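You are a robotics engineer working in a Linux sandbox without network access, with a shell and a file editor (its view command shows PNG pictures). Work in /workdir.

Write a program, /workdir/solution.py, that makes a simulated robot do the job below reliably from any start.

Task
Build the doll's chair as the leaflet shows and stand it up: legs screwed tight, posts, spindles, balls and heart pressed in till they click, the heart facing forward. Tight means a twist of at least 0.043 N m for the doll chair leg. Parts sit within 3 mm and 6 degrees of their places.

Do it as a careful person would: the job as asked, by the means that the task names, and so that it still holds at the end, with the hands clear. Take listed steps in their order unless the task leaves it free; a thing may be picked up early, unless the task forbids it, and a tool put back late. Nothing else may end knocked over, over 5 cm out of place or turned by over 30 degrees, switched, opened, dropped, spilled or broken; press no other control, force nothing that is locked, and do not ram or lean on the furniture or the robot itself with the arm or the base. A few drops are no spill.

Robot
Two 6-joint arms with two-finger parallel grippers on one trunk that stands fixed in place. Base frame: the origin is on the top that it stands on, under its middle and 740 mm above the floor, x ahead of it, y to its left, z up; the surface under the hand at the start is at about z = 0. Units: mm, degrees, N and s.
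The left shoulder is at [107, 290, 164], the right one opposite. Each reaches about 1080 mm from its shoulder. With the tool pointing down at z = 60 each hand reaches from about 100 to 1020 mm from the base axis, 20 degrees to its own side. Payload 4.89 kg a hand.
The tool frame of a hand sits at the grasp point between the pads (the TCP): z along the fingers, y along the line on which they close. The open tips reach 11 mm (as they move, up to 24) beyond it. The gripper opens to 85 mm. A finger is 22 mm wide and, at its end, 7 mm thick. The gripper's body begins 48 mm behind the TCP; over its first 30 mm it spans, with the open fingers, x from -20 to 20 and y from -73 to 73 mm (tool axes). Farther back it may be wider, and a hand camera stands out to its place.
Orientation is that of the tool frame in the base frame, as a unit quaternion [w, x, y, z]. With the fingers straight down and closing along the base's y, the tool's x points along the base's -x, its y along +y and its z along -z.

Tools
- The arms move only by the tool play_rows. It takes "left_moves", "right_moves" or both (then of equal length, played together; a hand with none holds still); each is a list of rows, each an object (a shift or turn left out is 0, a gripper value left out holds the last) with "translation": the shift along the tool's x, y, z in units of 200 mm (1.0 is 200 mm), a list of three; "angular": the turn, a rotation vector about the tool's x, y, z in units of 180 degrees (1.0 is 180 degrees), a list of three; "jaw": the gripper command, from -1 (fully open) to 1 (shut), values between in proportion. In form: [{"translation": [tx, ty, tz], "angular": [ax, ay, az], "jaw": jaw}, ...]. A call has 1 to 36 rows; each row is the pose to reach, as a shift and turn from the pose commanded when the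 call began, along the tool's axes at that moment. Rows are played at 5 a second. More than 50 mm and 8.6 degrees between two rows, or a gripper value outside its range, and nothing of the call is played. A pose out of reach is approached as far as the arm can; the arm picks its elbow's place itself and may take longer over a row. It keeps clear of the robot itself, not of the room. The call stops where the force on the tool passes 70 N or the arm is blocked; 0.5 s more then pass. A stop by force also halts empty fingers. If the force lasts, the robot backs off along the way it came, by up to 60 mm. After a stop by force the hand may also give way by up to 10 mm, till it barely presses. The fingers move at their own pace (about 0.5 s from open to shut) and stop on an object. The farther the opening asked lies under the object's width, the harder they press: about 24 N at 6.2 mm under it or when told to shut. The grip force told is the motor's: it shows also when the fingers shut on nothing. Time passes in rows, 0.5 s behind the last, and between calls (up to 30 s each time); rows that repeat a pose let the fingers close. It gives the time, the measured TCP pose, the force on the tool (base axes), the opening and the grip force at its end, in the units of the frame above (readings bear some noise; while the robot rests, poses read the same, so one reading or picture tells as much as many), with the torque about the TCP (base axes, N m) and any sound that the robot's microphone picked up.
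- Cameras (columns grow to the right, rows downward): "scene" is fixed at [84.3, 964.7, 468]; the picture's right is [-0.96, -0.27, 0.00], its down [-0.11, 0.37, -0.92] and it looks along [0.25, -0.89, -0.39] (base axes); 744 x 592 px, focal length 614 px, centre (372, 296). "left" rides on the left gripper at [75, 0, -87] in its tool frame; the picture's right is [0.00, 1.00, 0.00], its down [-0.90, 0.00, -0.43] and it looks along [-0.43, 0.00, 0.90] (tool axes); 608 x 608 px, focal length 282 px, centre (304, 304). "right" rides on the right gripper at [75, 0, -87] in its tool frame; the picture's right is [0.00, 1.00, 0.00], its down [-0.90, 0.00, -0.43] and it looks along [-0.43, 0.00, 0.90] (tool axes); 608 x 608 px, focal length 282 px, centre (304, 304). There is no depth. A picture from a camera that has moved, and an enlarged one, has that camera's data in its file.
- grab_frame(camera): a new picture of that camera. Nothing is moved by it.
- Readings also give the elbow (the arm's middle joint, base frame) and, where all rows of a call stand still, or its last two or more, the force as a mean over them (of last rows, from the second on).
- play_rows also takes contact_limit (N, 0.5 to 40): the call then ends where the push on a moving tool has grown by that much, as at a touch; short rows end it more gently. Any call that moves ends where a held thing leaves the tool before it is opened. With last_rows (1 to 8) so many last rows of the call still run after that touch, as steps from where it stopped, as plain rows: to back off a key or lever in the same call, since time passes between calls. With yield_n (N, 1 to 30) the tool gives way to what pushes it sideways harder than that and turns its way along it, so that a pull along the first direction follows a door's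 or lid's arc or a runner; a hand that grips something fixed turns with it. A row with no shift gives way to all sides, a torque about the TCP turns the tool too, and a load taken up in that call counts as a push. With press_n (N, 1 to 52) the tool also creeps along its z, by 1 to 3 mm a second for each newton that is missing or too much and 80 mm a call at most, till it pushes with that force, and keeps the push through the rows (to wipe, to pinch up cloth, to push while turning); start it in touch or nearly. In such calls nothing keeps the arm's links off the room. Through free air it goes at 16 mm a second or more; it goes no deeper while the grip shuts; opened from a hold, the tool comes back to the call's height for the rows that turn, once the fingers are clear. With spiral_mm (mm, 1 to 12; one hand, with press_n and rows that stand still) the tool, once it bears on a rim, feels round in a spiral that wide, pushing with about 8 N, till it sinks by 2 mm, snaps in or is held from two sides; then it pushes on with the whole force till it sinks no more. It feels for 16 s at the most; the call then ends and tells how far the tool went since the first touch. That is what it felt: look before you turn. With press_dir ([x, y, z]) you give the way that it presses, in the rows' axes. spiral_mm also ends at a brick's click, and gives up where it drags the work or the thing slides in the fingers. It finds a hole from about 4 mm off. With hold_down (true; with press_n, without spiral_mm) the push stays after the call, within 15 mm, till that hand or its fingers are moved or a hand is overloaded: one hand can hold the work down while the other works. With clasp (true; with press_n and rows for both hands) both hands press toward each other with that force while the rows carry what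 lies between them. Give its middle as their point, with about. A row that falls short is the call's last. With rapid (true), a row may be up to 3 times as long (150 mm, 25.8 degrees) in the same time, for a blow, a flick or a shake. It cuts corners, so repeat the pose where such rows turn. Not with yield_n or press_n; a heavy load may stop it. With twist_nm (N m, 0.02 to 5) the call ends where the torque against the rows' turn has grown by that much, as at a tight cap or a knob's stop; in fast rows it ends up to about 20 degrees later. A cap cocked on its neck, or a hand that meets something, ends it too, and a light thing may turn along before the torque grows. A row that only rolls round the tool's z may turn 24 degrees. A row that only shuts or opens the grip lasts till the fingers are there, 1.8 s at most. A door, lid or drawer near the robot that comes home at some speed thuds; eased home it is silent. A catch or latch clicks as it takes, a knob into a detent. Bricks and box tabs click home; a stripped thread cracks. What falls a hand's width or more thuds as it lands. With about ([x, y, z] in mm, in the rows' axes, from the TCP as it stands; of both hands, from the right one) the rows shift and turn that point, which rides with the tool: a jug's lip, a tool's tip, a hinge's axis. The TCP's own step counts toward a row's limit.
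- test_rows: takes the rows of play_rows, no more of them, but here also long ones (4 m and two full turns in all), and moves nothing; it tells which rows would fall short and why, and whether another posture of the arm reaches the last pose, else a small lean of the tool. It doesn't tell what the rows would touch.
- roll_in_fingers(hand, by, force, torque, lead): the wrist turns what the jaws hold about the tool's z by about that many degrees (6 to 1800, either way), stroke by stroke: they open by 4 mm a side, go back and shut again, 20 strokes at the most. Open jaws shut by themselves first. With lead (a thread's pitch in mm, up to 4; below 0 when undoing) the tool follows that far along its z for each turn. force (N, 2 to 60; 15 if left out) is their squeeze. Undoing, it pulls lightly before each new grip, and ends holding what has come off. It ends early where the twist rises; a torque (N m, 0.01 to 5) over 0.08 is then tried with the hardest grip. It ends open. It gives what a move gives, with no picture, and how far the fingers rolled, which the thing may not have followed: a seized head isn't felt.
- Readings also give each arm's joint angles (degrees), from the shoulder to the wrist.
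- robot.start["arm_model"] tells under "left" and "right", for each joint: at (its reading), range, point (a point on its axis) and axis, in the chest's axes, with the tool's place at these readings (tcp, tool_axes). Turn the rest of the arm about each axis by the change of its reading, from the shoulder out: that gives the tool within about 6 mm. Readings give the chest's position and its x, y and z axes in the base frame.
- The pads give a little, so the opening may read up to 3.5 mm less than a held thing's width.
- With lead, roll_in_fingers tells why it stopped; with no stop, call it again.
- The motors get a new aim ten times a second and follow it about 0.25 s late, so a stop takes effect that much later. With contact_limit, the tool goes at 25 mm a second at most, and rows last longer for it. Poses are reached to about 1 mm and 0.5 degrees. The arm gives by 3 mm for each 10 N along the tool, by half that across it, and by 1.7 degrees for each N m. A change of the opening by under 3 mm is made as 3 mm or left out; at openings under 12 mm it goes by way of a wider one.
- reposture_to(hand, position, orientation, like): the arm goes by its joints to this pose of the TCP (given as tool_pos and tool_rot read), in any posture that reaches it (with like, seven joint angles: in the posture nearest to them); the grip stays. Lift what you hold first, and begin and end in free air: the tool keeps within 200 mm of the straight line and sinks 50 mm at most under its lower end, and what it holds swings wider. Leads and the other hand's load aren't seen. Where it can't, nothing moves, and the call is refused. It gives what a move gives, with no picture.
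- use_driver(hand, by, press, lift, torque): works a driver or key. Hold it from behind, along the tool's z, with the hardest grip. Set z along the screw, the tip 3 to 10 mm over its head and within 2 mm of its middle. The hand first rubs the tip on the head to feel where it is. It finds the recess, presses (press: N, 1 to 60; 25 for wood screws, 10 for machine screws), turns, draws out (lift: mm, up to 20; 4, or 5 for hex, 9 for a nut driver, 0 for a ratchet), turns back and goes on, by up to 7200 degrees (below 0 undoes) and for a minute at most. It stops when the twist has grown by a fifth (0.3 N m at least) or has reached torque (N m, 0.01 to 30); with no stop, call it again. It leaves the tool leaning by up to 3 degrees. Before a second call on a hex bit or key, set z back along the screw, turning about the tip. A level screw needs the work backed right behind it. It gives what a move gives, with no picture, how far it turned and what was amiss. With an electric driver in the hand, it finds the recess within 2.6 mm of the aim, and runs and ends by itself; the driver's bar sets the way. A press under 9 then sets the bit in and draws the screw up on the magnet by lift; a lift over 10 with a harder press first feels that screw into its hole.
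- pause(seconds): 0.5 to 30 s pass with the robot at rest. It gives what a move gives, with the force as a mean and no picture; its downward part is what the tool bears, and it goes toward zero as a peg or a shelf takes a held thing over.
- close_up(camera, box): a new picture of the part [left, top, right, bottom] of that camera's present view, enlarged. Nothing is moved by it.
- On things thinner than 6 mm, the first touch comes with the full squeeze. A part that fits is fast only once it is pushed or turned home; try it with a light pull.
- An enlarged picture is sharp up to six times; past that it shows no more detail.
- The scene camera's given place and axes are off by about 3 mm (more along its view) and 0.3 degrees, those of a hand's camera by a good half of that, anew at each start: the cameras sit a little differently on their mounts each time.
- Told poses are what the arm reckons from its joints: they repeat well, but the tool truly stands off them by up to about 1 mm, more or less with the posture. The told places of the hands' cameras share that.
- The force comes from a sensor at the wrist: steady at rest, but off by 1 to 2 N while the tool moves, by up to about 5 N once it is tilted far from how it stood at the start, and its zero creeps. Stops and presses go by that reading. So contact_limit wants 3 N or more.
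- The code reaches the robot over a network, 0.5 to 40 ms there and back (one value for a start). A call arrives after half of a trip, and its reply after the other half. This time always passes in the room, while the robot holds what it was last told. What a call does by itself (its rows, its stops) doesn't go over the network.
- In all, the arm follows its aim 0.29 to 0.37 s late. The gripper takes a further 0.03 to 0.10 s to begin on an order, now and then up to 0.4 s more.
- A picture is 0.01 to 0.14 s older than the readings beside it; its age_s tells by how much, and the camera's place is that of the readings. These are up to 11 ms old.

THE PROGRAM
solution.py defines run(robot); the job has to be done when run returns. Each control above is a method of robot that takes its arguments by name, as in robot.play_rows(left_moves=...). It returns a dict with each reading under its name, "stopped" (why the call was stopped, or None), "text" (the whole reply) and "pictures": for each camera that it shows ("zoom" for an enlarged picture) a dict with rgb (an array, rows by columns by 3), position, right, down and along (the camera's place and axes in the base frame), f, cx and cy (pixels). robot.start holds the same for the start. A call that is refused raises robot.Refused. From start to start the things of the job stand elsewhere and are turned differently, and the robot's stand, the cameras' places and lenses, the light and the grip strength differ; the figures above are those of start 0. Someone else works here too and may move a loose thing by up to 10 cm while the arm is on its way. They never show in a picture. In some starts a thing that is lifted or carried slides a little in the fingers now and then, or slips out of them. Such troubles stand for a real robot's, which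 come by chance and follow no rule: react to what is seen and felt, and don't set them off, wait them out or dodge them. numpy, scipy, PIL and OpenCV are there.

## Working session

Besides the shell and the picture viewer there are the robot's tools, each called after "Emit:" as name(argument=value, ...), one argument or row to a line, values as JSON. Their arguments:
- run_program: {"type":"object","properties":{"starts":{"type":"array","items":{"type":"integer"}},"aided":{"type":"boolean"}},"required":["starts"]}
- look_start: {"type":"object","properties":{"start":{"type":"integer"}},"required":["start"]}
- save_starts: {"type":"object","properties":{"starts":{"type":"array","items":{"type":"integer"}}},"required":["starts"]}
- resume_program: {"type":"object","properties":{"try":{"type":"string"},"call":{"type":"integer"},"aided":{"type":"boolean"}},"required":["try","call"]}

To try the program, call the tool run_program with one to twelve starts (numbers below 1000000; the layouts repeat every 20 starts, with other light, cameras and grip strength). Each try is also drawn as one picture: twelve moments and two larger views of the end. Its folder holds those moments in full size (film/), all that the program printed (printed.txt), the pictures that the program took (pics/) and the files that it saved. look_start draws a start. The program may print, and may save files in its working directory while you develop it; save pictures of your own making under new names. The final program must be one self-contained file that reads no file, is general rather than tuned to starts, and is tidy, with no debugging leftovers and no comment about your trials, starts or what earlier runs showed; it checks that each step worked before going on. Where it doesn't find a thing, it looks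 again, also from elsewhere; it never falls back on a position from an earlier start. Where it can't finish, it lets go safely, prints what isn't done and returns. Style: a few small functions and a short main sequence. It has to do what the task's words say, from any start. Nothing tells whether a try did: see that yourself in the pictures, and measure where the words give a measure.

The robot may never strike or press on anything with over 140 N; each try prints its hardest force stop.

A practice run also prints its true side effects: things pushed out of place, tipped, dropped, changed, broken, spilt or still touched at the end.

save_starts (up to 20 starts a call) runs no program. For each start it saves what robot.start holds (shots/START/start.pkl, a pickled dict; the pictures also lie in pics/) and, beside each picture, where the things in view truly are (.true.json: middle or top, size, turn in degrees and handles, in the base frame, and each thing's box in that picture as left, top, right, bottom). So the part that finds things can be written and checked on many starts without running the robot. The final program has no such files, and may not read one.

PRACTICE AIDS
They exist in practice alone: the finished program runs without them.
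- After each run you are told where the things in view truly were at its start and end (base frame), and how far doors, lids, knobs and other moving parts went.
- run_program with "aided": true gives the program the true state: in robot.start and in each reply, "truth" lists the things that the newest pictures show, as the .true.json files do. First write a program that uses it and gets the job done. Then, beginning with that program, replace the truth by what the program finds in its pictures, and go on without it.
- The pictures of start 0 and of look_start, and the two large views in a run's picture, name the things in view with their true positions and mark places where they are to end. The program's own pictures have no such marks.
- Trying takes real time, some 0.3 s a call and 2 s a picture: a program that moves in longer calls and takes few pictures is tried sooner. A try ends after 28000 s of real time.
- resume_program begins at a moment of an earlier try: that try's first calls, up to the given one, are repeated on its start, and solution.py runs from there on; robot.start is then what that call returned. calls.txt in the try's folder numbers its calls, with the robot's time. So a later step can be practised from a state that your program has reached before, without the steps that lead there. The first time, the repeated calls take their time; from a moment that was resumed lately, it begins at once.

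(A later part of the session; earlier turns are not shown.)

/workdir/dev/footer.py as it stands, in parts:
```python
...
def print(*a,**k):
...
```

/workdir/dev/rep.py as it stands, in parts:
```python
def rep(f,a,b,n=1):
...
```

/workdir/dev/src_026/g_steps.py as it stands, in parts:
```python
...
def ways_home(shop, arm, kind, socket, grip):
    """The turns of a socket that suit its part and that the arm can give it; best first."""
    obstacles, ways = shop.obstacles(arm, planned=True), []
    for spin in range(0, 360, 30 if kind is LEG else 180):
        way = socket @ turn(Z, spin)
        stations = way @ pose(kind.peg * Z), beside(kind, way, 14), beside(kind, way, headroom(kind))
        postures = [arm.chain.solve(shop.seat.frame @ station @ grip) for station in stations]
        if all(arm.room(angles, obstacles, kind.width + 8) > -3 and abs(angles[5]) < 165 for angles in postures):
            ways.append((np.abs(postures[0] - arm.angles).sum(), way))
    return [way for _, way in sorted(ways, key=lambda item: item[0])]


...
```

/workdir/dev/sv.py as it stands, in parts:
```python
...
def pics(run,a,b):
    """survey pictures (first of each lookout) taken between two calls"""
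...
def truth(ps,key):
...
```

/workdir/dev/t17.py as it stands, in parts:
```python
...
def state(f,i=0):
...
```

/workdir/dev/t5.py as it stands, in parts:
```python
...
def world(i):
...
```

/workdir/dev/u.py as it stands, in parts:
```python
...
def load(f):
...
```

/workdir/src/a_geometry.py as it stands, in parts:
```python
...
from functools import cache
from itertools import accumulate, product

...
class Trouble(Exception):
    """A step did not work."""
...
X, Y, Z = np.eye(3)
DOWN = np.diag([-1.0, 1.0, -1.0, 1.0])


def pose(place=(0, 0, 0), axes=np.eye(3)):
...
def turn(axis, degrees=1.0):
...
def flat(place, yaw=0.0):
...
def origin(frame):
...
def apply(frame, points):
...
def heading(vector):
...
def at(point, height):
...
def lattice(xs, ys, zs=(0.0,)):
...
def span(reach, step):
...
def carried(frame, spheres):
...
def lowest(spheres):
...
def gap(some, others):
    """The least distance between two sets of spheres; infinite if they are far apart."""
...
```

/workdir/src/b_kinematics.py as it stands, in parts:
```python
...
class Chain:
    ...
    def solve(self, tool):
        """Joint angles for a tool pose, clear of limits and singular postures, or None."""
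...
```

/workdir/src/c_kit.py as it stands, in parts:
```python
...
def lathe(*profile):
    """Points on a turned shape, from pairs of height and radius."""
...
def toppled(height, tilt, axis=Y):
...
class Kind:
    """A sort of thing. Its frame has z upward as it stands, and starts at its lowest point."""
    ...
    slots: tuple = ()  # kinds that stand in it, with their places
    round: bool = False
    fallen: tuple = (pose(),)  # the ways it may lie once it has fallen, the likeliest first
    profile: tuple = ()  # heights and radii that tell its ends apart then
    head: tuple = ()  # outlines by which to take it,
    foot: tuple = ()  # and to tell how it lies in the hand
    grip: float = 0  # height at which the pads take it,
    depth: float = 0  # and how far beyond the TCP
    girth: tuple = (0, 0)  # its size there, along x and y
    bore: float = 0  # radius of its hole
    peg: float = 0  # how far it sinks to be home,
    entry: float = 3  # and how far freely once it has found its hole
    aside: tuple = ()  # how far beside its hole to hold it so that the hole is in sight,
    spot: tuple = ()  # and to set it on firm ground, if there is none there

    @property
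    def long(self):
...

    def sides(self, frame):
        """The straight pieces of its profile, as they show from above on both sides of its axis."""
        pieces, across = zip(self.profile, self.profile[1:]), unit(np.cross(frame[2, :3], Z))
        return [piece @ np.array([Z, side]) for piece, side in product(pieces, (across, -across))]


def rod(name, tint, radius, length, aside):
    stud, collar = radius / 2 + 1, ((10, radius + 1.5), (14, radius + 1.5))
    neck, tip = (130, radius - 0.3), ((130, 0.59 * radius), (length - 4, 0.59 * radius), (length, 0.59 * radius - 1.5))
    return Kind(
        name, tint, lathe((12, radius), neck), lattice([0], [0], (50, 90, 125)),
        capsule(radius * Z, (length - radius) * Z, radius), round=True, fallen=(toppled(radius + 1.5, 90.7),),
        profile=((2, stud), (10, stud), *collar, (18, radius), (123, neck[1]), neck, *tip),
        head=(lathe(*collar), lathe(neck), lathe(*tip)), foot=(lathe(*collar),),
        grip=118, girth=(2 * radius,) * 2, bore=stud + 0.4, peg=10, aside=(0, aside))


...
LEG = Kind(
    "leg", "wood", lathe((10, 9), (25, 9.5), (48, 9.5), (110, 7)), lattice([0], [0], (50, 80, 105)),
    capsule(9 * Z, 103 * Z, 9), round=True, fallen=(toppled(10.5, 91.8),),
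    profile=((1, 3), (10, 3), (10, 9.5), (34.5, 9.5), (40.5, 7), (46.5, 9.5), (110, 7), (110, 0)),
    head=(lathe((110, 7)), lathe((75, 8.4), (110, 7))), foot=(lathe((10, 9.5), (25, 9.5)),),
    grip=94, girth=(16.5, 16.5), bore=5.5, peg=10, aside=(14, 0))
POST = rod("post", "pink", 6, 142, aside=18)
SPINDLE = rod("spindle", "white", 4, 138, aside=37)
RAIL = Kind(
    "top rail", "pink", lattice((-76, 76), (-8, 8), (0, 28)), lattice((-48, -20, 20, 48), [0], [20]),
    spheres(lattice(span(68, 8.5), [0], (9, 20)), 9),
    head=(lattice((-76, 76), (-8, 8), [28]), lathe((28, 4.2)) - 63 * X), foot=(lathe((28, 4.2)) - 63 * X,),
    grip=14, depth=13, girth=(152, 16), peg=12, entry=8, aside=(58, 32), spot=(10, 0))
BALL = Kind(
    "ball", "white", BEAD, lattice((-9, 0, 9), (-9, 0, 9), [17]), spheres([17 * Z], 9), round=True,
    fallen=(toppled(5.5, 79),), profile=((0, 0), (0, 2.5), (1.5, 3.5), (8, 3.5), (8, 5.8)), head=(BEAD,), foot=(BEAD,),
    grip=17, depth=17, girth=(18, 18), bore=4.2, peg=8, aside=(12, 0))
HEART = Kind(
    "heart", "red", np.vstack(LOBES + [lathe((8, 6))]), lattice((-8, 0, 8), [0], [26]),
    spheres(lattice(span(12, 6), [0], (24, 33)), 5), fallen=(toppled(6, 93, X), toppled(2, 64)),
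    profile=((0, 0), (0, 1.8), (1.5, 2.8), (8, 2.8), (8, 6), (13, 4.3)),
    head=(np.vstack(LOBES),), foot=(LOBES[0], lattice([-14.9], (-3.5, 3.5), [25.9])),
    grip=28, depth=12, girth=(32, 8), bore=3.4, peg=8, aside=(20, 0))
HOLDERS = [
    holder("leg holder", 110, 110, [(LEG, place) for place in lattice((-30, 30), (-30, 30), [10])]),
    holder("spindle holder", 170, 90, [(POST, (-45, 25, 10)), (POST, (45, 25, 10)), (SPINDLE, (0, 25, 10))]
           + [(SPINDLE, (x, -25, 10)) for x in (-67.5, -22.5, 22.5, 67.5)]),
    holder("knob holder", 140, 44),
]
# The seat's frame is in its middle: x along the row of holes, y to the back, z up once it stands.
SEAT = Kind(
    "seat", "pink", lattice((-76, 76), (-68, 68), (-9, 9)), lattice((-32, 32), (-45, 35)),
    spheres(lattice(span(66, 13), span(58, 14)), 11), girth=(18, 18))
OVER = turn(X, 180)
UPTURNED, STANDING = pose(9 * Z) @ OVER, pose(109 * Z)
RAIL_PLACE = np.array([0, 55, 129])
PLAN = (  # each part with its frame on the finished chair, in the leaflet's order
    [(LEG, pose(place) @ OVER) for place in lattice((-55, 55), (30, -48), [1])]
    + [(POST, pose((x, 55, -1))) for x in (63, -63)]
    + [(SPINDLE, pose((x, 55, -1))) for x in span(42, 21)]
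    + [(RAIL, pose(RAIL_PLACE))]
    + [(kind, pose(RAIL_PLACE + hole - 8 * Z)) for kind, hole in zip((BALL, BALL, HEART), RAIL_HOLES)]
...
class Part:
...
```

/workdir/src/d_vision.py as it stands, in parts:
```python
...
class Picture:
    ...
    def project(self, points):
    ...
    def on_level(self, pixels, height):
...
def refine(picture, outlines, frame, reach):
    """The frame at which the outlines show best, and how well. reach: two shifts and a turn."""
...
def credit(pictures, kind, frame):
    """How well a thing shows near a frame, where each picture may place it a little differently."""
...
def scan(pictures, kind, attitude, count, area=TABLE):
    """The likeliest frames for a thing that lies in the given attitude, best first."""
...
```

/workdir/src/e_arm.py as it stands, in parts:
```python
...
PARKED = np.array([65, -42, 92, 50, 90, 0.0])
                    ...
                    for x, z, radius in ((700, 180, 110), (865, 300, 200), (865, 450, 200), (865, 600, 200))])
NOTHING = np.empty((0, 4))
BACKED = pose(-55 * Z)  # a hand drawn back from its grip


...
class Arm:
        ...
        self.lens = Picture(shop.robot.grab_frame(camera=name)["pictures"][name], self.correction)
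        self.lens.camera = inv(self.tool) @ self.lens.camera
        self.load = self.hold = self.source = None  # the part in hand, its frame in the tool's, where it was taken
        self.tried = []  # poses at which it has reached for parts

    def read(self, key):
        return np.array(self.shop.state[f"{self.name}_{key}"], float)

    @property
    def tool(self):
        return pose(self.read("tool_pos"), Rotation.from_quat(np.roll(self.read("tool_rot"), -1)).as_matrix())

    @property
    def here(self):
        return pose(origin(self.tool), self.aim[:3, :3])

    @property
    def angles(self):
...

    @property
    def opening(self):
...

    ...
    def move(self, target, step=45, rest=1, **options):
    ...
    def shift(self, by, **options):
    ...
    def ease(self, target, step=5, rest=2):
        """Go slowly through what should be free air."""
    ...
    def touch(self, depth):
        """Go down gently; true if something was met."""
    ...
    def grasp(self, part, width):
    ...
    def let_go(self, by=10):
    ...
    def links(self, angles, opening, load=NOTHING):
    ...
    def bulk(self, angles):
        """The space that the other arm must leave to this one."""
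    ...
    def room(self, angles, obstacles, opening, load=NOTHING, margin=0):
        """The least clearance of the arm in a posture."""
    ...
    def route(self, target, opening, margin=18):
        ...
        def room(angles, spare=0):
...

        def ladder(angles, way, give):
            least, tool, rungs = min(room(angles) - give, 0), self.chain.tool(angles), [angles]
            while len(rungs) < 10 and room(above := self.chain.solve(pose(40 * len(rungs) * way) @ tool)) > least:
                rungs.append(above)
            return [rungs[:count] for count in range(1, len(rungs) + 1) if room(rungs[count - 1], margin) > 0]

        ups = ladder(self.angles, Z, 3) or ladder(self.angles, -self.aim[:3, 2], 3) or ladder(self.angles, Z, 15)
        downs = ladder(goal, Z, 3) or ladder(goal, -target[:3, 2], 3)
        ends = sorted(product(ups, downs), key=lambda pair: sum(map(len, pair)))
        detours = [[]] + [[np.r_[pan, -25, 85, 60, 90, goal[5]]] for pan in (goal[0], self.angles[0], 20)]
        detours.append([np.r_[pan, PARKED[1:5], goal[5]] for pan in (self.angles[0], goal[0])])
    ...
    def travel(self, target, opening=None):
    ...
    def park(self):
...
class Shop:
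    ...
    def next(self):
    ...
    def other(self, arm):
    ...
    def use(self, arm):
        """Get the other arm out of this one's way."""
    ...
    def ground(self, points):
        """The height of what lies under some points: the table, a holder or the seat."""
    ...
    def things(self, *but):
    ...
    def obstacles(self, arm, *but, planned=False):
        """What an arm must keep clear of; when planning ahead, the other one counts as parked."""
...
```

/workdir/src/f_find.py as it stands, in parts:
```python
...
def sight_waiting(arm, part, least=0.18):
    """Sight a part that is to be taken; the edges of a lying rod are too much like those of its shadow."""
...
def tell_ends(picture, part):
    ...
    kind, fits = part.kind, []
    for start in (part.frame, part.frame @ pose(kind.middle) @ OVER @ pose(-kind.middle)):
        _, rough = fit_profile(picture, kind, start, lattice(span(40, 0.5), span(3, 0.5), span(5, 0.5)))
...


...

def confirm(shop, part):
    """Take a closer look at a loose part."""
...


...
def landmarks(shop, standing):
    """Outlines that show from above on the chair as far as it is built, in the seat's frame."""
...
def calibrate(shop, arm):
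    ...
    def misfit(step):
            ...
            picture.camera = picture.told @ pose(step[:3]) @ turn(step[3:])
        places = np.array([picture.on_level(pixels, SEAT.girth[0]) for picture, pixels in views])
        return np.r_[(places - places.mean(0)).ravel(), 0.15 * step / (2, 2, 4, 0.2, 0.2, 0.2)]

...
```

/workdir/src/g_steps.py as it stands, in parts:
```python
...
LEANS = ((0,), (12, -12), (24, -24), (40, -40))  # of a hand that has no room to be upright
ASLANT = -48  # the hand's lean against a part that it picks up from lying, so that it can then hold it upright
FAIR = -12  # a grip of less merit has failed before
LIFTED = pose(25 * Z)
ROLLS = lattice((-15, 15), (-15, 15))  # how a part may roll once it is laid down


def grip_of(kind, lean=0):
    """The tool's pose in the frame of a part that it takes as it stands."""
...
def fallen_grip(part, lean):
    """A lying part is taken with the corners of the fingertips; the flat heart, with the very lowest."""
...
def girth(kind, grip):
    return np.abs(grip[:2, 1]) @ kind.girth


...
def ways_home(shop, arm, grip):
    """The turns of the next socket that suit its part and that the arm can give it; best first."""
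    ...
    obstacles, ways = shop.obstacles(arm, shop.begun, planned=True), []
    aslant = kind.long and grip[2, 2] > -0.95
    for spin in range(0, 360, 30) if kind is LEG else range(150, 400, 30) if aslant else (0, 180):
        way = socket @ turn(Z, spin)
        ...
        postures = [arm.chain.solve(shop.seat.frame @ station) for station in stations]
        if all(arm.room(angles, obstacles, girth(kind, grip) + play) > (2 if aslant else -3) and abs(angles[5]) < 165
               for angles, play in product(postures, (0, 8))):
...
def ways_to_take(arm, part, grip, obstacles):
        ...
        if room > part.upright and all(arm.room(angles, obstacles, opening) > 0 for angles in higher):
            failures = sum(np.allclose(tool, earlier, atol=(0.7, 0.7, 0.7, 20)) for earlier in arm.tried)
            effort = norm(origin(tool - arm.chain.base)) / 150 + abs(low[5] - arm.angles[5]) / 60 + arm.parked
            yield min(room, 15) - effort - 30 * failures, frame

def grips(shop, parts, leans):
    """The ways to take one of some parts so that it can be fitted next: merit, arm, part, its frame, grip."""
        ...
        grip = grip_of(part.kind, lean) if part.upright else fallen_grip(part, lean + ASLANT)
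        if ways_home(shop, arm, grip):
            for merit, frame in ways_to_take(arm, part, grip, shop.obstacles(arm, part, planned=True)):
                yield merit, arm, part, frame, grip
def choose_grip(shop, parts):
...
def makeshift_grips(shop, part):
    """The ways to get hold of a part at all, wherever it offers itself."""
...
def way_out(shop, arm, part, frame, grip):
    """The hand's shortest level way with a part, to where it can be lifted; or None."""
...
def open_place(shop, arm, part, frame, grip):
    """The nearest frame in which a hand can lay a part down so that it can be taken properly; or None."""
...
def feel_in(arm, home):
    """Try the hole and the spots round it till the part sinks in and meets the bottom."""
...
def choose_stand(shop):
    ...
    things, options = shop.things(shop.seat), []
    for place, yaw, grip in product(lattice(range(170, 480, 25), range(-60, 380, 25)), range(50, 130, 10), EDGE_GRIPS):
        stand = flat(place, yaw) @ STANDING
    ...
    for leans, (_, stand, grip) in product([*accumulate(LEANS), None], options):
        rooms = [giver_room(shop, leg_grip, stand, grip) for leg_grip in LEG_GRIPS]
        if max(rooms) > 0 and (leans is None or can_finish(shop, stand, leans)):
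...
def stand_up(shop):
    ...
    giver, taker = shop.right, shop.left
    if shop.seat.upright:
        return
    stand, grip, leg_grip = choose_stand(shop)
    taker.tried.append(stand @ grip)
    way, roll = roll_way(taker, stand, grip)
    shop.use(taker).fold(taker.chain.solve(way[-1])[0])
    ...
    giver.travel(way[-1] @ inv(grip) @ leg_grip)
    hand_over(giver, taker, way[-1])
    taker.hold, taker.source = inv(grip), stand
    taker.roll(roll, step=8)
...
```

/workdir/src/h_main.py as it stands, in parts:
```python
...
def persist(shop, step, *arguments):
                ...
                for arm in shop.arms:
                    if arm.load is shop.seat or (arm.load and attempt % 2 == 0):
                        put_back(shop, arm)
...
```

```bash
cd /workdir/dev; cat sv.py | head -20; tail -3 ../runs/047_start213/calls.txt | cut -c1-300; cat > t33.py <<'E'
from t17 import *
shop=state('047_start213/state0240.pkl',13)
arm,part,frame,grip=choose_grip(shop,shop.parts); print(arm.name,origin(frame),grip[:3,2])
d=pickle.load(open('/workdir/runs/047_start213/z0243.pkl','rb')); cam=pose(d['position'],np.c_[d['right'],d['down'],d['along']]); tool=cam@inv(arm.lens.camera); print(tool, frame@grip)
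tool[:3,3]=[193.8,489.3,128.4]
q=arm.chain.solve(tool); print(q)
shop.state['right_joint angles']=np.insert(q,2,0); shop.state['left_joint angles']=np.insert(np.r_[PARKED[:5],106.6],2,0); arm.aim=tool
arm.load,arm.hold=part,inv(grip)
obs=shop.obstacles(arm)
for way in (Z,-tool[:3,2]):
  for k in range(8):
    a=arm.chain.solve(pose(40*k*way)@tool); L=arm.links(a,17,arm.burden)
    print(k,round(arm.room(a,obs,17,arm.burden)),[round(min(99,gap(l,shop.things(part)))) for l in L],[round(min(99,gap(l,shop.left.bulk(shop.left.angles)))) for l in L], round(gap(carried(arm.chain.tool(a),arm.burden),shop.left.bulk(shop.left.angles))))
E
python3 t33.py
```

```text
# offline survey harness
from t5 import *
import os,re
def pics(run,a,b):
    """survey pictures (first of each lookout) taken between two calls"""
    ns=[int(re.match(r'\[(\d+)',l)[1]) for l in open(f'/workdir/runs/{run}/moves.txt') if 'travel<look_round' in l]
    ps=[P(f'/workdir/runs/{run}/z{n+k:04d}') for n in ns if a<=n<=b for k in (1,2) if os.path.exists(f'/workdir/runs/{run}/z{n+k:04d}.pkl')]
    st=glob.glob(f'/workdir/runs/{run}/state*.pkl')
    if st and a>50:
        arms=pickle.load(open(st[0],'rb'))['arms']
        for p in ps: p.camera=p.told@arms[p.d['hand']=='right'][1]
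    return ps
def truth(ps,key):
    return sorted({(tuple(t['centre']),t['tilt']) for p in ps for t in p.d['truth'] or [] if key in t['name']})
245 520.5 s play_rows
246 521.6 s play_rows
247 523.1 s play_rows
right [196.22 484.65  10.  ] [ 0.21  0.   -0.98]
[[  0.78  -0.6   -0.17 199.26]
 [ -0.59  -0.8    0.12 479.62]
 [ -0.21   0.01  -0.98 161.28]
 [  0.     0.     0.     1.  ]] [[  0.78  -0.61  -0.17 196.22]
 [ -0.59  -0.79   0.13 484.65]
 [ -0.21   0.    -0.98 104.  ]
 [  0.     0.     0.     1.  ]]
[ 70.22  69.72  13.21  86.19  78.58 -72.46]
0 -1 [99, -1, 99, 99, 99, 99, 14] [99, 99, 99, 94, 89, 31, 4] 49Traceback (most recent call last):
  File "/workdir/dev/t33.py", line 12, in <module>
    a=arm.chain.solve(pose(40*k*way)@tool); L=arm.links(a,17,arm.burden)
                                              ~~~~~~~~~^^^^^^^^^^^^^^^^^
  File "<string>", line 708, in links
  File "<string>", line 140, in frames
TypeError: 'NoneType' object is not iterable
```

```bash
cd /workdir/dev; cat >> t17.py <<'E'
def surveyed(f,n,i=0):
    clutter,parts=pickle.load(open('/workdir/runs/'+f,'rb')); shop=world(i); shop.parts=[]
    K={k.name:k for k in [SEAT,LEG,POST,SPINDLE,RAIL,BALL,HEART,*HOLDERS]}
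    for m,f in parts:
        if m=='seat': shop.seat.frame=f; shop.parts.append(shop.seat)
        else: shop.parts.append(Part(K[m],f))
    shop.seat.fitted=PLAN[:n]; shop.clutter=clutter
    return shop
def draw(shop,extra=(),out='/workdir/dev/m.jpg'):
    im=np.full((700,1100,3),255,np.uint8)
    def c(S,col):
        for s in S[np.argsort(S[:,2])]: cv2.circle(im,(int(650-s[1]),int(720-s[0])),int(s[3]),col if col else (0,int(np.clip(s[2],0,255)),200),1)
    c(shop.clutter,None); c(shop.known,(0,0,0))
    for e in extra: c(e,(255,0,0))
    cv2.imwrite(out,im)
E
cat > t34.py <<'E'
from t17 import *
shop=surveyed('047_start217/survey622.pkl',10,17)
part=[p for p in shop.parts if p.kind is SPINDLE][0]
t=time.time(); o=sorted(makeshift_grips(shop,part),key=lambda o:-o[0]); print(len(o),time.time()-t)
for m,*c in o[:6]:
    t=time.time(); w=way_out(shop,*c); p=open_place(shop,*c); print(round(m),c[0].name,origin(c[3]),c[3][:3,2],w and len(w),None if p is None else origin(p),time.time()-t)
for arm in shop.arms:
  for lean in (0,12,-12,24,-24,40,-40): print(arm.name,lean,len(ways_home(shop,arm,fallen_grip(Part(SPINDLE,SPINDLE.fallen[0]),lean+ASLANT))),end='; ')
draw(shop)
E
python3 t34.py
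```

```text
70 0.6293182373046875
10 right [-19.54   0.    55.74] [0.98 0.   0.21] 1 None 6.336419105529785
9 right [-19.54   0.    76.74] [0.98 0.   0.21] 1 None 5.912668943405151
8 left [-19.54   0.    55.74] [0.98 0.   0.21] 1 None 4.537860870361328
8 right [-23.6    0.    63.19] [ 0.99  0.   -0.13] 1 None 2.7597129344940186
8 left [-19.54   0.    76.74] [0.98 0.   0.21] 1 None 3.3660714626312256
8 left [-19.54   0.    55.74] [0.98 0.   0.21] 1 None 3.334177017211914
left 0 0; left 12 0; left -12 0; left 24 6; left -24 0; left 40 2; left -40 0; right 0 0; right 12 0; right -12 0; right 24 5; right -24 0; right 40 1; right -40 0; 
```

View /workdir/dev/m.jpg

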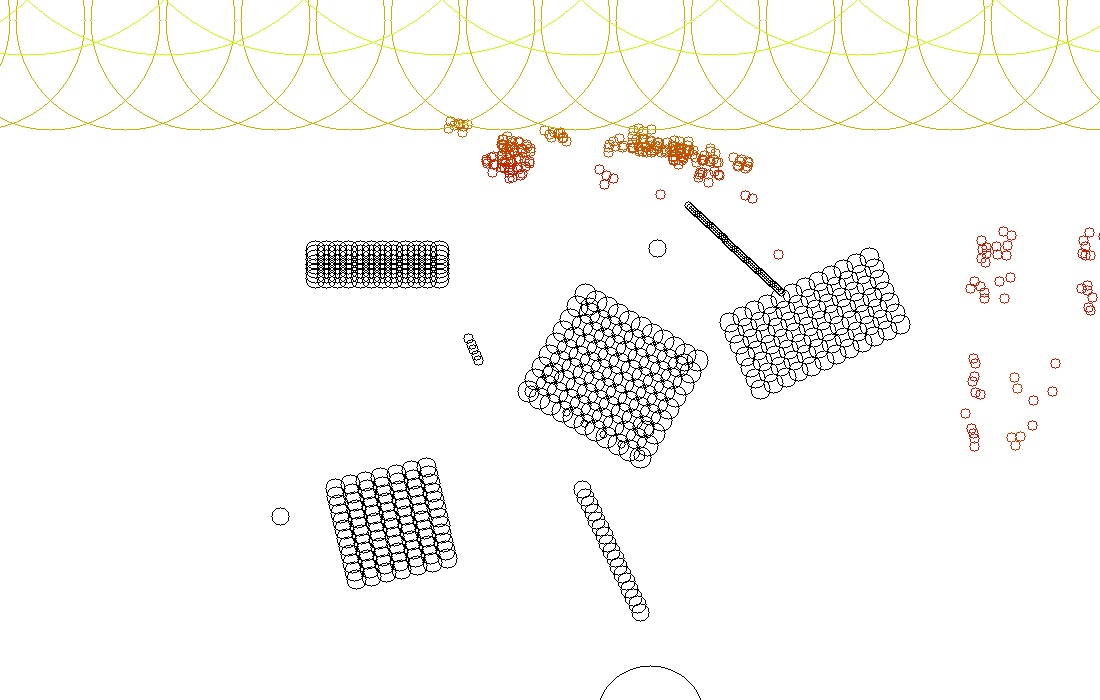

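```bash
cd /workdir/dev; cat rep.py; rm -rf src_047; cp -r ../src src_047; cat > e.py <<'E'
from rep import *
# ---- kit
rep('c','girth: tuple = (0, 0)  # its size there, along x and y','girth: tuple = (0, 0, 0)  # its size there')
rep('c','''    @property
    def length(self):
        return np.max(self.bulk[:, 2] + self.bulk[:, 3])
''','''    @property
    def small(self):
        return self.length < 50

    @property
    def length(self):
        return np.ptp(self.bulk, axis=0).max() + 2 * self.bulk[0, 3]
''')
rep('c','''    def sides(self, frame):''','''    @property
    def flip(self):
        return pose(self.middle) @ OVER @ pose(-self.middle)

    def sides(self, frame):''')
rep('c','girth=(2 * radius,) * 2','girth=(2 * radius,) * 3')
rep('c','girth=(16.5, 16.5)','girth=(16.5,) * 3')
rep('c','girth=(152, 16)','girth=(152, 16, 28)')
rep('c','depth=17, girth=(18, 18)','depth=17, girth=(18,) * 3')
rep('c','girth=(32, 8)','girth=(32, 8, 38)')
rep('c','''(9, 20)), 9),
''','''(9, 20)), 9), fallen=(toppled(8, 90, X), pose()),
''')
rep('c','''SEAT = Kind(''','''LEG_SOCKETS = [pose(place) @ OVER for place in lattice((-55, 55), (30, -48), [1])]
SEAT = Kind(''')
rep('c','''11), girth=(18, 18))
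OVER = turn(X, 180)
''','''11), girth=(16.5, 16.5, 18),
    fallen=(toppled(76.5, 82), toppled(76.5, -82), toppled(68.6, 82.6, X), toppled(67.7, -73, X)),
    head=(SEAT_OUTLINE,) * 2 + tuple(apply(socket, shape) for socket in LEG_SOCKETS for shape in LEG.head))
''')
rep('c','''"seat", "pink", lattice((-76, 76), (-68, 68), (-9, 9)), lattice''','''"seat", "pink", SEAT_OUTLINE, lattice''')
rep('c','''LEG_SOCKETS = [''','''SEAT_OUTLINE = lattice((-76, 76), (-68, 68), (-9, 9))
LEG_SOCKETS = [''')
rep('c','''[(LEG, pose(place) @ OVER) for place in lattice((-55, 55), (30, -48), [1])]''','''[(LEG, socket) for socket in LEG_SOCKETS]''')
rep('a','''DOWN = np.diag([-1.0, 1.0, -1.0, 1.0])
''','''DOWN, OVER = np.diag([-1.0, 1, -1, 1]), np.diag([1.0, -1, -1, 1])
''')
rep('f','picture.on_level(pixels, SEAT.girth[0])','picture.on_level(pixels, SEAT.girth[2])')
# ---- routes
rep('e','''        def ladder(angles, way, give):
            least, tool, rungs = min(room(angles) - give, 0), self.chain.tool(angles), [angles]
            while len(rungs) < 10 and room(above := self.chain.solve(pose(40 * len(rungs) * way) @ tool)) > least:
                rungs.append(above)
            return [rungs[:count] for count in range(1, len(rungs) + 1) if room(rungs[count - 1], margin) > 0]

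        ups = ladder(self.angles, Z, 3) or ladder(self.angles, -self.aim[:3, 2], 3) or ladder(self.angles, Z, 15)
        downs = ladder(goal, Z, 3) or ladder(goal, -target[:3, 2], 3)
        ends = sorted(product(ups, downs), key=lambda pair: sum(map(len, pair)))
''','''        def exits(angles, give):
            least, tool, best = min(room(angles) - give, 0), self.chain.tool(angles), []
            for way in (Z, -tool[:3, 2], *SLOPES):
                line = (self.chain.solve(pose(distance * way) @ tool) for distance in range(20, 380, 20))
                rungs = [angles, *takewhile(lambda rung: len(best) < 4 and room(rung) > least, line)][::2]
                best = max(best, [rungs[:i + 1] for i, rung in enumerate(rungs) if room(rung, margin) > 0], key=len)
            return best

        ends = product(exits(self.angles, 3) or exits(self.angles, 15), exits(goal, 3))
        ends = sorted(ends, key=lambda pair: sum(map(len, pair)))
''')
rep('e','''NOTHING = np.empty((0, 4))
''','''NOTHING = np.empty((0, 4))
SLOPES = lathe((0.9, 0.4), (0.6, 0.8))[::3]  # ways out for a hand that cannot go straight up
''')
rep('a','import accumulate, product','import accumulate, product, takewhile')
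# ---- grips
rep('g','''ASLANT = -48  # the hand's lean against a part that it picks up from lying, so that it can then hold it upright''','''ASLANT = -48  # the hand's lean against a small part that it picks up from lying, so that it can then hold it upright''')
rep('g','''ROLLS = lattice((-15, 15), (-15, 15))  # how a part may roll once it is laid down
''','')
rep('g','return np.abs(grip[:2, 1]) @ kind.girth','return norm(grip[:3, 1] * kind.girth)')
rep('g','''    aslant = kind.long and grip[2, 2] > -0.95
    for spin in range(0, 360, 30) if kind is LEG else range(150, 400, 30) if aslant else (0, 180):''','''    for spin in range(0, 360, 30 if kind is LEG else 180):''')
rep('g','> (2 if aslant else -3) and','> -3 and')
rep('g','''        if ways_home(shop, arm, grip):
''','''        if (part.upright or part.kind.small) and ways_home(shop, arm, grip):
''')
E
python3 e.py; grep -n "^def \|^# ---\|^[A-Z_]* = " ../src/g_steps.py
```

```text
def rep(f,a,b,n=1):
    import glob
    f=glob.glob(f'/workdir/src/{f}_*.py')[0] if len(f)==1 else f
    s=open(f).read(); assert s.count(a)>=1,(f,a); assert n==0 or s.count(a)==n,(s.count(a),a); open(f,'w').write(s.replace(a,b))
def fn(f,name,new):
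    """replace a def (top-level or method) by new text"""
    import glob,re
    f=glob.glob(f'/workdir/src/{f}_*.py')[0]; s=open(f).read()
    m=re.search(r'^( *)def '+name+r'\(.*?\n(?=\n*(?:\Z|(?!\1 )(?!\n)))',s,re.S|re.M); assert m,name
    new=new.strip('\n')
    open(f,'w').write(s[:m.start()]+(new+'\n'+s[m.end():] if new else s[m.end():].lstrip('\n')))
1:# ---------------------------------------------------------------- choosing a grip
3:LEANS = ((0,), (12, -12), (24, -24), (40, -40))  # of a hand that has no room to be upright
4:ASLANT = -48  # the hand's lean against a small part that it picks up from lying, so that it can then hold it upright
5:FAIR = -12  # a grip of less merit has failed before
6:LIFTED = pose(25 * Z)
9:def grip_of(kind, lean=0):
14:def fallen_grip(part, lean):
22:def girth(kind, grip):
26:def beside(socket, offset, height):
31:def headroom(kind):
36:def ways_home(shop, arm, grip):
51:def ways_to_take(arm, part, grip, obstacles):
65:def grips(shop, parts, leans):
74:def choose_grip(shop, parts):
85:def makeshift_grips(shop, part):
97:def way_out(shop, arm, part, frame, grip):
110:def open_place(shop, arm, part, frame, grip):
127:def choose_drag(shop):
136:# ---------------------------------------------------------------- fitting a part
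139:def take(shop, arm, part, frame, grip):
157:def lift(arm, way):
164:def draw_out(shop):
173:def pick(shop):
180:def put_back(shop, arm):
190:def sight_load(arm, least):
202:def carry(shop, arm):
213:def line_up(shop, arm, socket):
229:def feel_length(arm, spot):
238:def feel_in(arm, home):
255:def screw(shop, arm, home):
276:def press_home(shop, arm, home):
285:def seat_rail(shop, arm, home):
291:def regrip(shop):
303:def begin(shop):
316:def fit(shop):
329:# ---------------------------------------------------------------- standing the chair up
331:EDGE_GRIPS = [pose(62 * X, np.c_[side * Y, -side * Z, -X]) for side in (1, -1)]  # in the seat's frame
332:LEG_GRIPS = [socket @ turn(Z, heading(origin(inv(socket))) + spin) @ grip_of(LEG)
334:IN_THE_AIR = pose(100 * Z)
337:def roll_way(arm, stand, grip):
345:def stand_room(shop, stand, grip, things):
358:def giver_room(shop, leg_grip, stand, grip):
366:def can_finish(shop, stand, leans):
381:def choose_stand(shop):
400:def lift_by_leg(shop, arm, grip):
410:def hand_over(giver, taker, taking):
422:def stand_up(shop):
```

```bash
cd /workdir/dev; cat > e.py <<'E'
from rep import *
import re
f='/workdir/src/g_steps.py'; s=open(f).read()
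a=s.index('def makeshift_grips'); b=s.index('def sight_load')
way_out=s[s.index('def way_out'):s.index('def open_place')]
s=s[:a]+way_out+'''# ---------------------------------------------------------------- taking and setting down


def approach(arm, part, frame, grip):
    """Bring an open hand before a part and sight it. Gives the picture."""
    part.frame = frame
    arm.tried.append(frame @ grip)
    arm.travel(frame @ grip @ pose(-60 * Z), opening=girth(part.kind, grip) + 14)
    return sight_waiting(arm, part)


def close_on(arm, part, grip):
    arm.move(part.frame @ grip @ BACKED, rest=0)
    arm.ease(part.frame @ grip)
    arm.grasp(part, girth(part.kind, grip))


def take(shop, arm, part, frame, grip):
    """Get a part into a hand; for one that lies, the fingertips feel for the ground."""
    approach(shop.use(arm), part, frame, grip)
    if part.upright or part.kind is SEAT:
        close_on(arm, part, grip)
    else:
        arm.move(pose(14 * Z) @ part.frame @ grip, step=10, rest=2, contact_limit=6)
        if arm.touch(22):
            arm.shift(1.5 * Z, rest=2)
            part.frame = arm.tool @ inv(grip)
        arm.grasp(part, girth(part.kind, grip))
    return arm


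def lift(arm, way):
    arm.move(LIFTED @ arm.here, step=7, rest=0)
    if way:
        arm.move(way[-1], step=15)
    return arm


def hand_over(giver, taker, grip):
    try:
        close_on(taker, giver.load, grip)
    except Trouble:
        taker.let_go()
        raise
    giver.let_go(16)
    giver.park()


def put_back(shop, arm):
    """Set what a hand holds down where it was taken."""
    if not np.allclose(arm.load.frame, LIFTED @ arm.source, atol=(0.1, 0.1, 0.1, 5)):
        shop.use(arm).travel(LIFTED @ LIFTED @ arm.source @ inv(arm.hold))
    if arm.load.kind.long and arm.load.upright and origin(arm.source)[2] > 5:
        with suppress(Trouble):
            feel_in(arm, arm.source)
    arm.touch(70)
    arm.let_go(16)


# ---------------------------------------------------------------- picking up what has fallen

EDGE_GRIPS = [turn(Z, edge) @ pose(reach * X, np.c_[side * Y, -side * Z, -X])  # in the seat's frame
              for (edge, reach), side in product(((0, 62), (90, 54), (180, 62), (270, 54)), (1, -1))]
LEG_GRIPS = [socket @ turn(Z, heading(origin(inv(socket))) + spin) @ grip_of(LEG)
             for socket, spin in product(LEG_SOCKETS, (90, 270))]
ALONG_RAIL = pose((-76, 0, 14)) @ turn(Y, 90)
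MEETINGS = lattice((300, 220, 380), (60, -40, 160), (200, 280))  # where the hands may meet
ROLLS = lattice((-15, 15), (-15, 15))  # how a part may roll once it is laid down


def first(options, complaint):
    for option in options:
        return option
    raise Trouble(complaint)


def cross_grip(part, station, slant):
    """A grip across a part as it lies, so far along it and so far from plumb."""
    axis = ALONG_RAIL if part.kind is RAIL else pose()
    bar = Part(part.kind, part.frame @ axis)
    tilt = np.degrees(np.arccos(bar.frame[2, 2]))
    return axis @ pose((station - part.kind.grip) * Z) @ fallen_grip(bar, slant - tilt)


def handholds(part):
    """Grips from above wherever a part offers itself, each with a drawback."""
    kind = part.kind
    if kind is SEAT:
        return [(grip, 0) for grip in EDGE_GRIPS if (part.frame @ grip)[2, 2] < -0.7]
    stations = np.array([kind.grip]) if kind.small else np.linspace(16, kind.length - 18, 6)
    rises = stations * part.frame[2, 2] * kind.long
    sides = (0, 180, -40, 40, 140, 220) if kind is BALL else (0, 180)
    return [(cross_grip(part, station, slant) @ turn(Z, side), abs(slant) / 10 + abs(station - kind.length / 2) / 30)
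            for station, slant, side in product(stations[rises > rises.max() - 25], span(60, 20), sides)]


def makeshifts(shop, parts, outlets, count=None):
    """Ways to get hold of one of some parts at all, best first; each with a way out and a place to go."""
    options = [(merit - drawback, arm, part, frame, grip)
               for arm, part in product(shop.arms, parts) for grip, drawback in handholds(part)
               for merit, frame in ways_to_take(arm, part, grip, shop.obstacles(arm, part, planned=True))]
    for _, *choice in sorted(options, key=lambda option: -option[0])[:count]:
        if (outlet := next(outlets(shop, *choice), None)) is not None and (way := way_out(shop, *choice)):
            yield choice, way, outlet


def open_places(shop, arm, part, frame, grip):
    """Frames in which a hand can set a part on the table as it holds it, the nearest first."""
    middle, obstacles = apply(frame, part.kind.middle), shop.obstacles(arm, part, planned=True)
    grounded = pose(-at(middle, lowest(carried(frame, part.bulk)))) @ frame
    places = sorted(lattice(range(180, 500, 40), range(-200, 440, 40)), key=lambda place: norm(place - middle))
    for place, yaw in product(places, sorted(span(180, 30), key=abs)):
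        goal = flat(place, yaw) @ grounded
        if (min(gap(carried(pose(rise * Z) @ goal, part.bulk), obstacles) for rise in (0, 100)) > 25
                and arm.room(arm.chain.solve(LIFTED @ goal @ grip), obstacles, 30) > 20):
            yield goal


def handy_places(shop, arm, part, frame, grip):
    """Those open places at which a part can be taken properly once it lies there."""
    kind, trial = part.kind, copy(shop)
    trial.parts = [other for other in shop.parts if other is not part]
    for goal in open_places(shop, arm, part, frame, grip):
        lying = flat(at(origin(goal), 0), heading(goal[:, 2]) - heading(kind.fallen[0][:, 2])) @ kind.fallen[0]
        rolled = [Part(kind, pose(roll) @ lying) for roll in ROLLS]
        if kind.small:
            ways = (grips(trial, [each], LEANS[0]) for each in rolled)
        else:
            ways = (ways_to_take(hand, each, cross_grip(each, 16, 0), trial.obstacles(hand, planned=True))
                    for hand, each in product(shop.arms, rolled))
        if all(map(any, ways)):
            yield goal


def meetings(shop, giver, part, _, grip):
    """Poses in which a hand can offer a part the right way up, with its frame and grip for the other hand."""
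    kind, taker, things = part.kind, shop.other(giver), shop.things(part)
    if kind is SEAT:
        attitude, takes = OVER, [(pose(), each) for each in LEG_GRIPS]
    else:
        fitting = [grip_of(kind, lean) for lean in sum(LEANS[:3], ()) if ways_home(shop, taker, grip_of(kind, lean))]
        spins = [turn(Z, heading(grip[:, 1]) * kind.round + spin) for spin in (0, 180)]
        attitude, takes = pose(), list(product(spins, fitting[:1]))
    for place, veer in product(MEETINGS, (0, 30, -30, 60, -60)):
        frame = flat(place, heading(place - origin(giver.chain.base)) + veer - heading((attitude @ grip)[:, 2]))
        frame = frame @ attitude
        angles, backed = map(giver.chain.solve, (frame @ grip, frame @ grip @ BACKED))
        if min(giver.room(angles, things, 30, carried(inv(grip), part.bulk), 20), giver.room(backed, things, 50)) > 0:
            obstacles = np.vstack([things, giver.bulk(angles)])
            for spin, each in takes:
                tools = [frame @ spin @ each @ back for back in (pose(), BACKED)]
                if not failures(taker, tools[0]) and all(
                        taker.room(taker.chain.solve(tool), obstacles, 30) > 0 for tool in tools):
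                    yield frame @ grip, frame @ spin, each


def draw_out(shop, parts):
    """Bring one of some parts that lie awkwardly into the open."""
    choice, way, place = first(makeshifts(shop, parts, handy_places, 12), "no hand can get at the next part")
    arm = take(shop, *choice)
    part, arm.source = arm.load, place
    put_back(shop, lift(arm, way))
    confirm(shop, part)


def pass_on(shop, giver):
    """Give a part to the other hand the right way up. Which way that is for the rail shows only then."""
    taker, part = shop.other(giver), giver.load
    for _ in range(2):
        offer, frame, grip = first(meetings(shop, giver, part, None, inv(giver.hold)), "the hands cannot meet")
        shop.use(giver).travel(offer)
        if not upside_down(approach(taker, part, frame, grip), part):
            hand_over(giver, taker, grip)
            taker.source = next(open_places(shop, taker, part, part.frame, grip), giver.source)
            return taker
        giver.hold = giver.hold @ part.kind.flip
    raise Trouble("the top of the rail is not to be seen")


def rescue(shop, parts):
    """Get one of some large parts that have fallen into a hand, as if it had been taken standing."""
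    if not any(makeshifts(shop, parts, meetings)):
        draw_out(shop, parts)
    choice, way, _ = first(makeshifts(shop, parts, meetings), "no hand can pass on the fallen part")
    return pass_on(shop, lift(take(shop, *choice), way))


# ---------------------------------------------------------------- fitting a part


def pick(shop):
    """Get the next part into a hand, in a grip in which it can be fitted."""
    parts = [part for part in shop.parts if part.kind is shop.next]
    if not any(merit > FAIR or part.upright for merit, _, part, *_ in grips(shop, parts, sum(LEANS, ()))):
        if not shop.next.small:
            return rescue(shop, parts)
        draw_out(shop, parts)
    choice = choose_grip(shop, parts)
    return lift(take(shop, *choice), not shop.next.long and way_out(shop, *choice))


'''+s[b:]
a=s.index('EDGE_GRIPS = [pose(62'); b=s.index('IN_THE_AIR = ')
s=s[:a]+s[b:]
a=s.index('def hand_over(giver, taker, taking)'); b=s.index('def stand_up')
s=s[:a]+s[b:]
open(f,'w').write(s)
rep('g','''            failures = sum(np.allclose(tool, earlier, atol=(0.7, 0.7, 0.7, 20)) for earlier in arm.tried)
''','')
rep('g','30 * failures,','30 * failures(arm, tool),')
rep('g','''def ways_to_take(''','''def failures(arm, tool):
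    """How often a hand has reached for much the same pose before."""
    return sum(np.allclose(tool, earlier, atol=(0.7, 0.7, 0.7, 20)) for earlier in arm.tried)


def ways_to_take(''')
rep('g','''    for place, yaw, grip in product(lattice(range(170, 480, 25), range(-60, 380, 25)), range(50, 130, 10), EDGE_GRIPS):''','''    for place, yaw, grip in product(STANDS, range(50, 130, 10), EDGE_GRIPS[:2]):''')
rep('g','''IN_THE_AIR = pose(100 * Z)
''','''STANDS = lattice(range(170, 480, 25), range(-60, 380, 25))
IN_THE_AIR = pose(100 * Z)
''')
rep('g','for leg_grip in LEG_GRIPS]','for leg_grip in LEG_GRIPS[:4]]')
rep('g','''    hand_over(giver, taker, way[-1])
''','''    taker.travel(way[-1] @ BACKED, opening=60)
    shop.seat.frame = way[-1] @ inv(grip)
    hand_over(giver, taker, grip)
''')
rep('g','''    if shop.seat.upright:
        return
''','''    if shop.seat.upright:
        return
    if shop.seat.frame[2, 2] > -0.7:
        put_back(shop, rescue(shop, [shop.seat]))
''')
rep('h','''                    if arm.load is shop.seat or (arm.load and attempt % 2 == 0):''','''                    if arm.load and (arm.load is shop.seat or arm.source[2, 2] < 0.7 or attempt % 2 == 0):''')
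rep('f','part.frame @ pose(kind.middle) @ OVER @ pose(-kind.middle)','part.frame @ kind.flip')
rep('f','''def confirm(''','''def upside_down(picture, part):
    """Whether the rail shows the holes for the spindles on what was taken for its top."""
    holes = [lathe((28, 2.8)) + x * X for x in (-42, -21)]
    return part.kind is RAIL and refine(picture, holes, part.frame, (3, 3, 0))[1] > 0.4


def confirm(''')
E
python3 e.py; cat > t34.py <<'E'
from t17 import *
shop=surveyed('047_start217/survey622.pkl',10,17)
parts=[p for p in shop.parts if p.kind is SPINDLE]
t=time.time()
for c,w,(o,f,g) in makeshifts(shop,parts,meetings):
    print(c[0].name,origin(c[3]),c[3][:3,2],len(w),origin(o),o[:3,2],o[:3,0],round(time.time()-t,1))
E
python3 t34.py | head -20
```

```text
right [-19.54   0.    53.34] [0.98 0.   0.21] 1 [310.76  43.69 333.34] [-0.54  0.82  0.21] [-0.12  0.18 -0.98] 1.8
right [-23.6    0.    60.79] [ 0.99  0.   -0.13] 1 [289.44  38.9  340.79] [ 0.44  0.89 -0.13] [-0.06 -0.12 -0.99] 2.1
left [-19.54   0.    53.34] [0.98 0.   0.21] 1 [310.48 -23.51 333.34] [-0.52 -0.82  0.21] [-0.11 -0.18 -0.98] 2.9
left [-19.54   0.    53.34] [0.98 0.   0.21] 1 [308.66  77.52 333.34] [-0.43 -0.88  0.21] [0.09 0.19 0.98] 3.1
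right [-19.54   0.    53.34] [0.98 0.   0.21] 1 [310.76  43.69 333.34] [-0.54  0.82  0.21] [ 0.12 -0.18  0.98] 3.3
left [-23.6    0.    60.79] [ 0.99  0.   -0.13] 1 [278.85  70.46 340.79] [ 0.89 -0.44 -0.13] [-0.12  0.06 -0.99] 3.4
right [-20.13   0.    44.87] [0.85 0.   0.53] 1 [309.36 -57.82 324.87] [-0.39  0.75  0.53] [-0.25  0.47 -0.85] 3.6
right [-23.6    0.    19.19] [ 0.99  0.   -0.13] 1 [289.44  38.9  299.19] [ 0.44  0.89 -0.13] [-0.06 -0.12 -0.99] 4.7
right [-23.6    0.    39.99] [ 0.99  0.   -0.13] 1 [289.44  38.9  319.99] [ 0.44  0.89 -0.13] [-0.06 -0.12 -0.99] 4.9
left [-20.13   0.    44.87] [0.85 0.   0.53] 1 [305.98 179.22 244.87] [-0.25 -0.81  0.53] [0.16 0.51 0.85] 5.8
right [-19.54   0.    32.54] [0.98 0.   0.21] 1 [310.76  43.69 312.54] [-0.54  0.82  0.21] [-0.12  0.18 -0.98] 6.1
left [-20.13   0.    44.87] [0.85 0.   0.53] 1 [305.98 179.22 244.87] [-0.25 -0.81  0.53] [-0.16 -0.51 -0.85] 6.5
right [-20.13   0.    44.87] [0.85 0.   0.53] 1 [309.36 -57.82 244.87] [-0.39  0.75  0.53] [ 0.25 -0.47  0.85] 6.6
left [-23.6    0.    39.99] [ 0.99  0.   -0.13] 1 [278.85  70.46 319.99] [ 0.89 -0.44 -0.13] [-0.12  0.06 -0.99] 6.8
left [-23.6    0.    19.19] [ 0.99  0.   -0.13] 1 [278.85  70.46 299.19] [ 0.89 -0.44 -0.13] [-0.12  0.06 -0.99] 7.1
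right [-23.6    0.    19.19] [ 0.99  0.   -0.13] 1 [313.    40.3  299.19] [-0.55  0.83 -0.13] [-0.07  0.11  0.99] 7.2
left [-23.6    0.    19.19] [ 0.99  0.   -0.13] 1 [310.46  81.15 299.19] [-0.44 -0.89 -0.13] [-0.06 -0.12  0.99] 7.3
right [-20.13   0.    24.07] [0.85 0.   0.53] 1 [309.36 -57.82 304.07] [-0.39  0.75  0.53] [-0.25  0.47 -0.85] 7.4
right [-17.31   0.    35.2 ] [0.61 0.   0.79] 1 [308.05 -55.33 315.2 ] [-0.28  0.54  0.79] [-0.37  0.7  -0.61] 8.8
left [-19.54   0.    32.54] [0.98 0.   0.21] 1 [310.48 -23.51 312.54] [-0.52 -0.82  0.21] [-0.11 -0.18 -0.98] 9.0
```

```bash
cd /workdir/dev; cat > t35.py <<'E'
from t17 import *
shop=state('047_start211/state0286.pkl',11)
ps=pics('047_start211',339,368); print(len(ps),truth(ps,'seat'))
for name,att in [('up',UPTURNED),('st',STANDING)]+[((i,y),turn(Z,y)@l) for i,l in enumerate(SEAT.fallen) for y in (0,180)]:
    t=time.time()
    for f in scan(ps,SEAT,att,1):
        near=sorted(ps,key=lambda p: norm(p.project(origin(f)) - p.rgb.shape[0] / 2))[:3]
        r=[refine(p,landmarks(shop,f[2,2]>.7),f,(15,15,6)) for p in near]
        print(name,origin(f),round(heading(f[:,2])),round(credit(ps,SEAT,f),2),origin(r[0][0]),[round(x[1],2) for x in r],round(time.time()-t))
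E
python3 t35.py
```

```text
10 [((365.0, 110.0, 77.0), 82)]
(0, 0) [370.56 111.21  76.5 ] 163 0.09 [367.34  92.52  76.5 ] [np.float64(0.11), np.float64(0.11), np.float64(0.07)] 10
(0, 180) [365.44 108.79  76.5 ] -17 0.27 [371.25 126.87  76.5 ] [np.float64(0.35), np.float64(0.32), np.float64(0.3)] 10
(1, 0) [366.56 111.21  76.5 ] -17 0.26 [366.54 109.23  76.5 ] [np.float64(0.4), np.float64(0.36), np.float64(0.34)] 10
(1, 180) [369.44 112.79  76.5 ] 163 0.08 [372.04 109.25  76.5 ] [np.float64(0.11), np.float64(0.11), np.float64(0.06)] 10
(2, 0) [367.38 112.17  68.6 ] -15 0.3 [370.68 108.57  68.6 ] [np.float64(0.15), np.float64(0.14), np.float64(0.16)] 9
(2, 180) [ 532.64 -111.99   68.6 ] -179 0.12 [529.02 -93.72  68.6 ] [np.float64(0.1), np.float64(0.11), np.float64(0.04)] 10
(3, 180) [381.41 115.62  67.7 ] -15 0.21 [393.01 114.67  67.7 ] [np.float64(0.15), np.float64(0.13), np.float64(0.13)] 12
```

```bash
cd /workdir/dev; cat > e.py <<'E'
from rep import *
rep('c','''    head=(SEAT_OUTLINE,) * 2 + tuple(apply(socket, shape) for socket in LEG_SOCKETS for shape in LEG.head))''','''    head=(SEAT_OUTLINE,) * 3 + (*SEAT_OUTLINE.reshape(4, 2, 3), *(apply(at, LEG.head[1]) for at in LEG_SOCKETS)))'''.replace('(at,','(its,').replace('for at in','for its in'))
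E
python3 e.py; sed -i 's/landmarks(shop,f\[2,2\]>.7)/SEAT.head/; s/round(x\[1\],2)/float(round(x[1],2))/' t35.py; python3 t35.py; cat mont.py; python3 mont.py m.jpg 3 400 ../runs/047_start211/z034[1-9].png ../runs/047_start211/z035[5-9].png
```

```text
10 [((365.0, 110.0, 77.0), 82)]
(0, 0) [370.56 111.21  76.5 ] 163 0.09 [353.3  109.36  76.5 ] [0.13, 0.19, 0.13] 13
(0, 180) [365.44 108.79  76.5 ] -17 0.27 [365.82 109.4   76.5 ] [0.36, 0.4, 0.38] 15
(1, 0) [366.56 111.21  76.5 ] -17 0.26 [365.97 109.4   76.5 ] [0.51, 0.44, 0.41] 10
(1, 180) [369.44 112.79  76.5 ] 163 0.08 [350.61 110.27  76.5 ] [0.14, 0.21, 0.14] 13
(2, 0) [367.38 112.17  68.6 ] -15 0.3 [362.45 109.11  68.6 ] [0.24, 0.28, 0.3] 13
(2, 180) [ 532.64 -111.99   68.6 ] -179 0.12 [550.21 -96.02  68.6 ] [0.09, 0.14, 0.04] 12
(3, 180) [381.41 115.62  67.7 ] -15 0.21 [363.48 108.45  67.7 ] [0.25, 0.26, 0.22] 13
import sys,cv2,numpy as np
out=sys.argv[1];n=int(sys.argv[2]);w=int(sys.argv[3]);fs=sys.argv[4:]
ims=[cv2.imread(f) for f in fs]
h=max(int(i.shape[0]*w/i.shape[1]) for i in ims)
def fit(i):
    i=cv2.resize(i,(w,int(i.shape[0]*w/i.shape[1])),interpolation=cv2.INTER_AREA if w<i.shape[1] else cv2.INTER_CUBIC)
    o=np.zeros((h,w,3),np.uint8);o[:i.shape[0]]=i;return o
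ims=[fit(i) for i in ims]
while len(ims)%n: ims.append(np.zeros_like(ims[0]))
cv2.imwrite(out,np.vstack([np.hstack(ims[i:i+n]) for i in range(0,len(ims),n)]))
```

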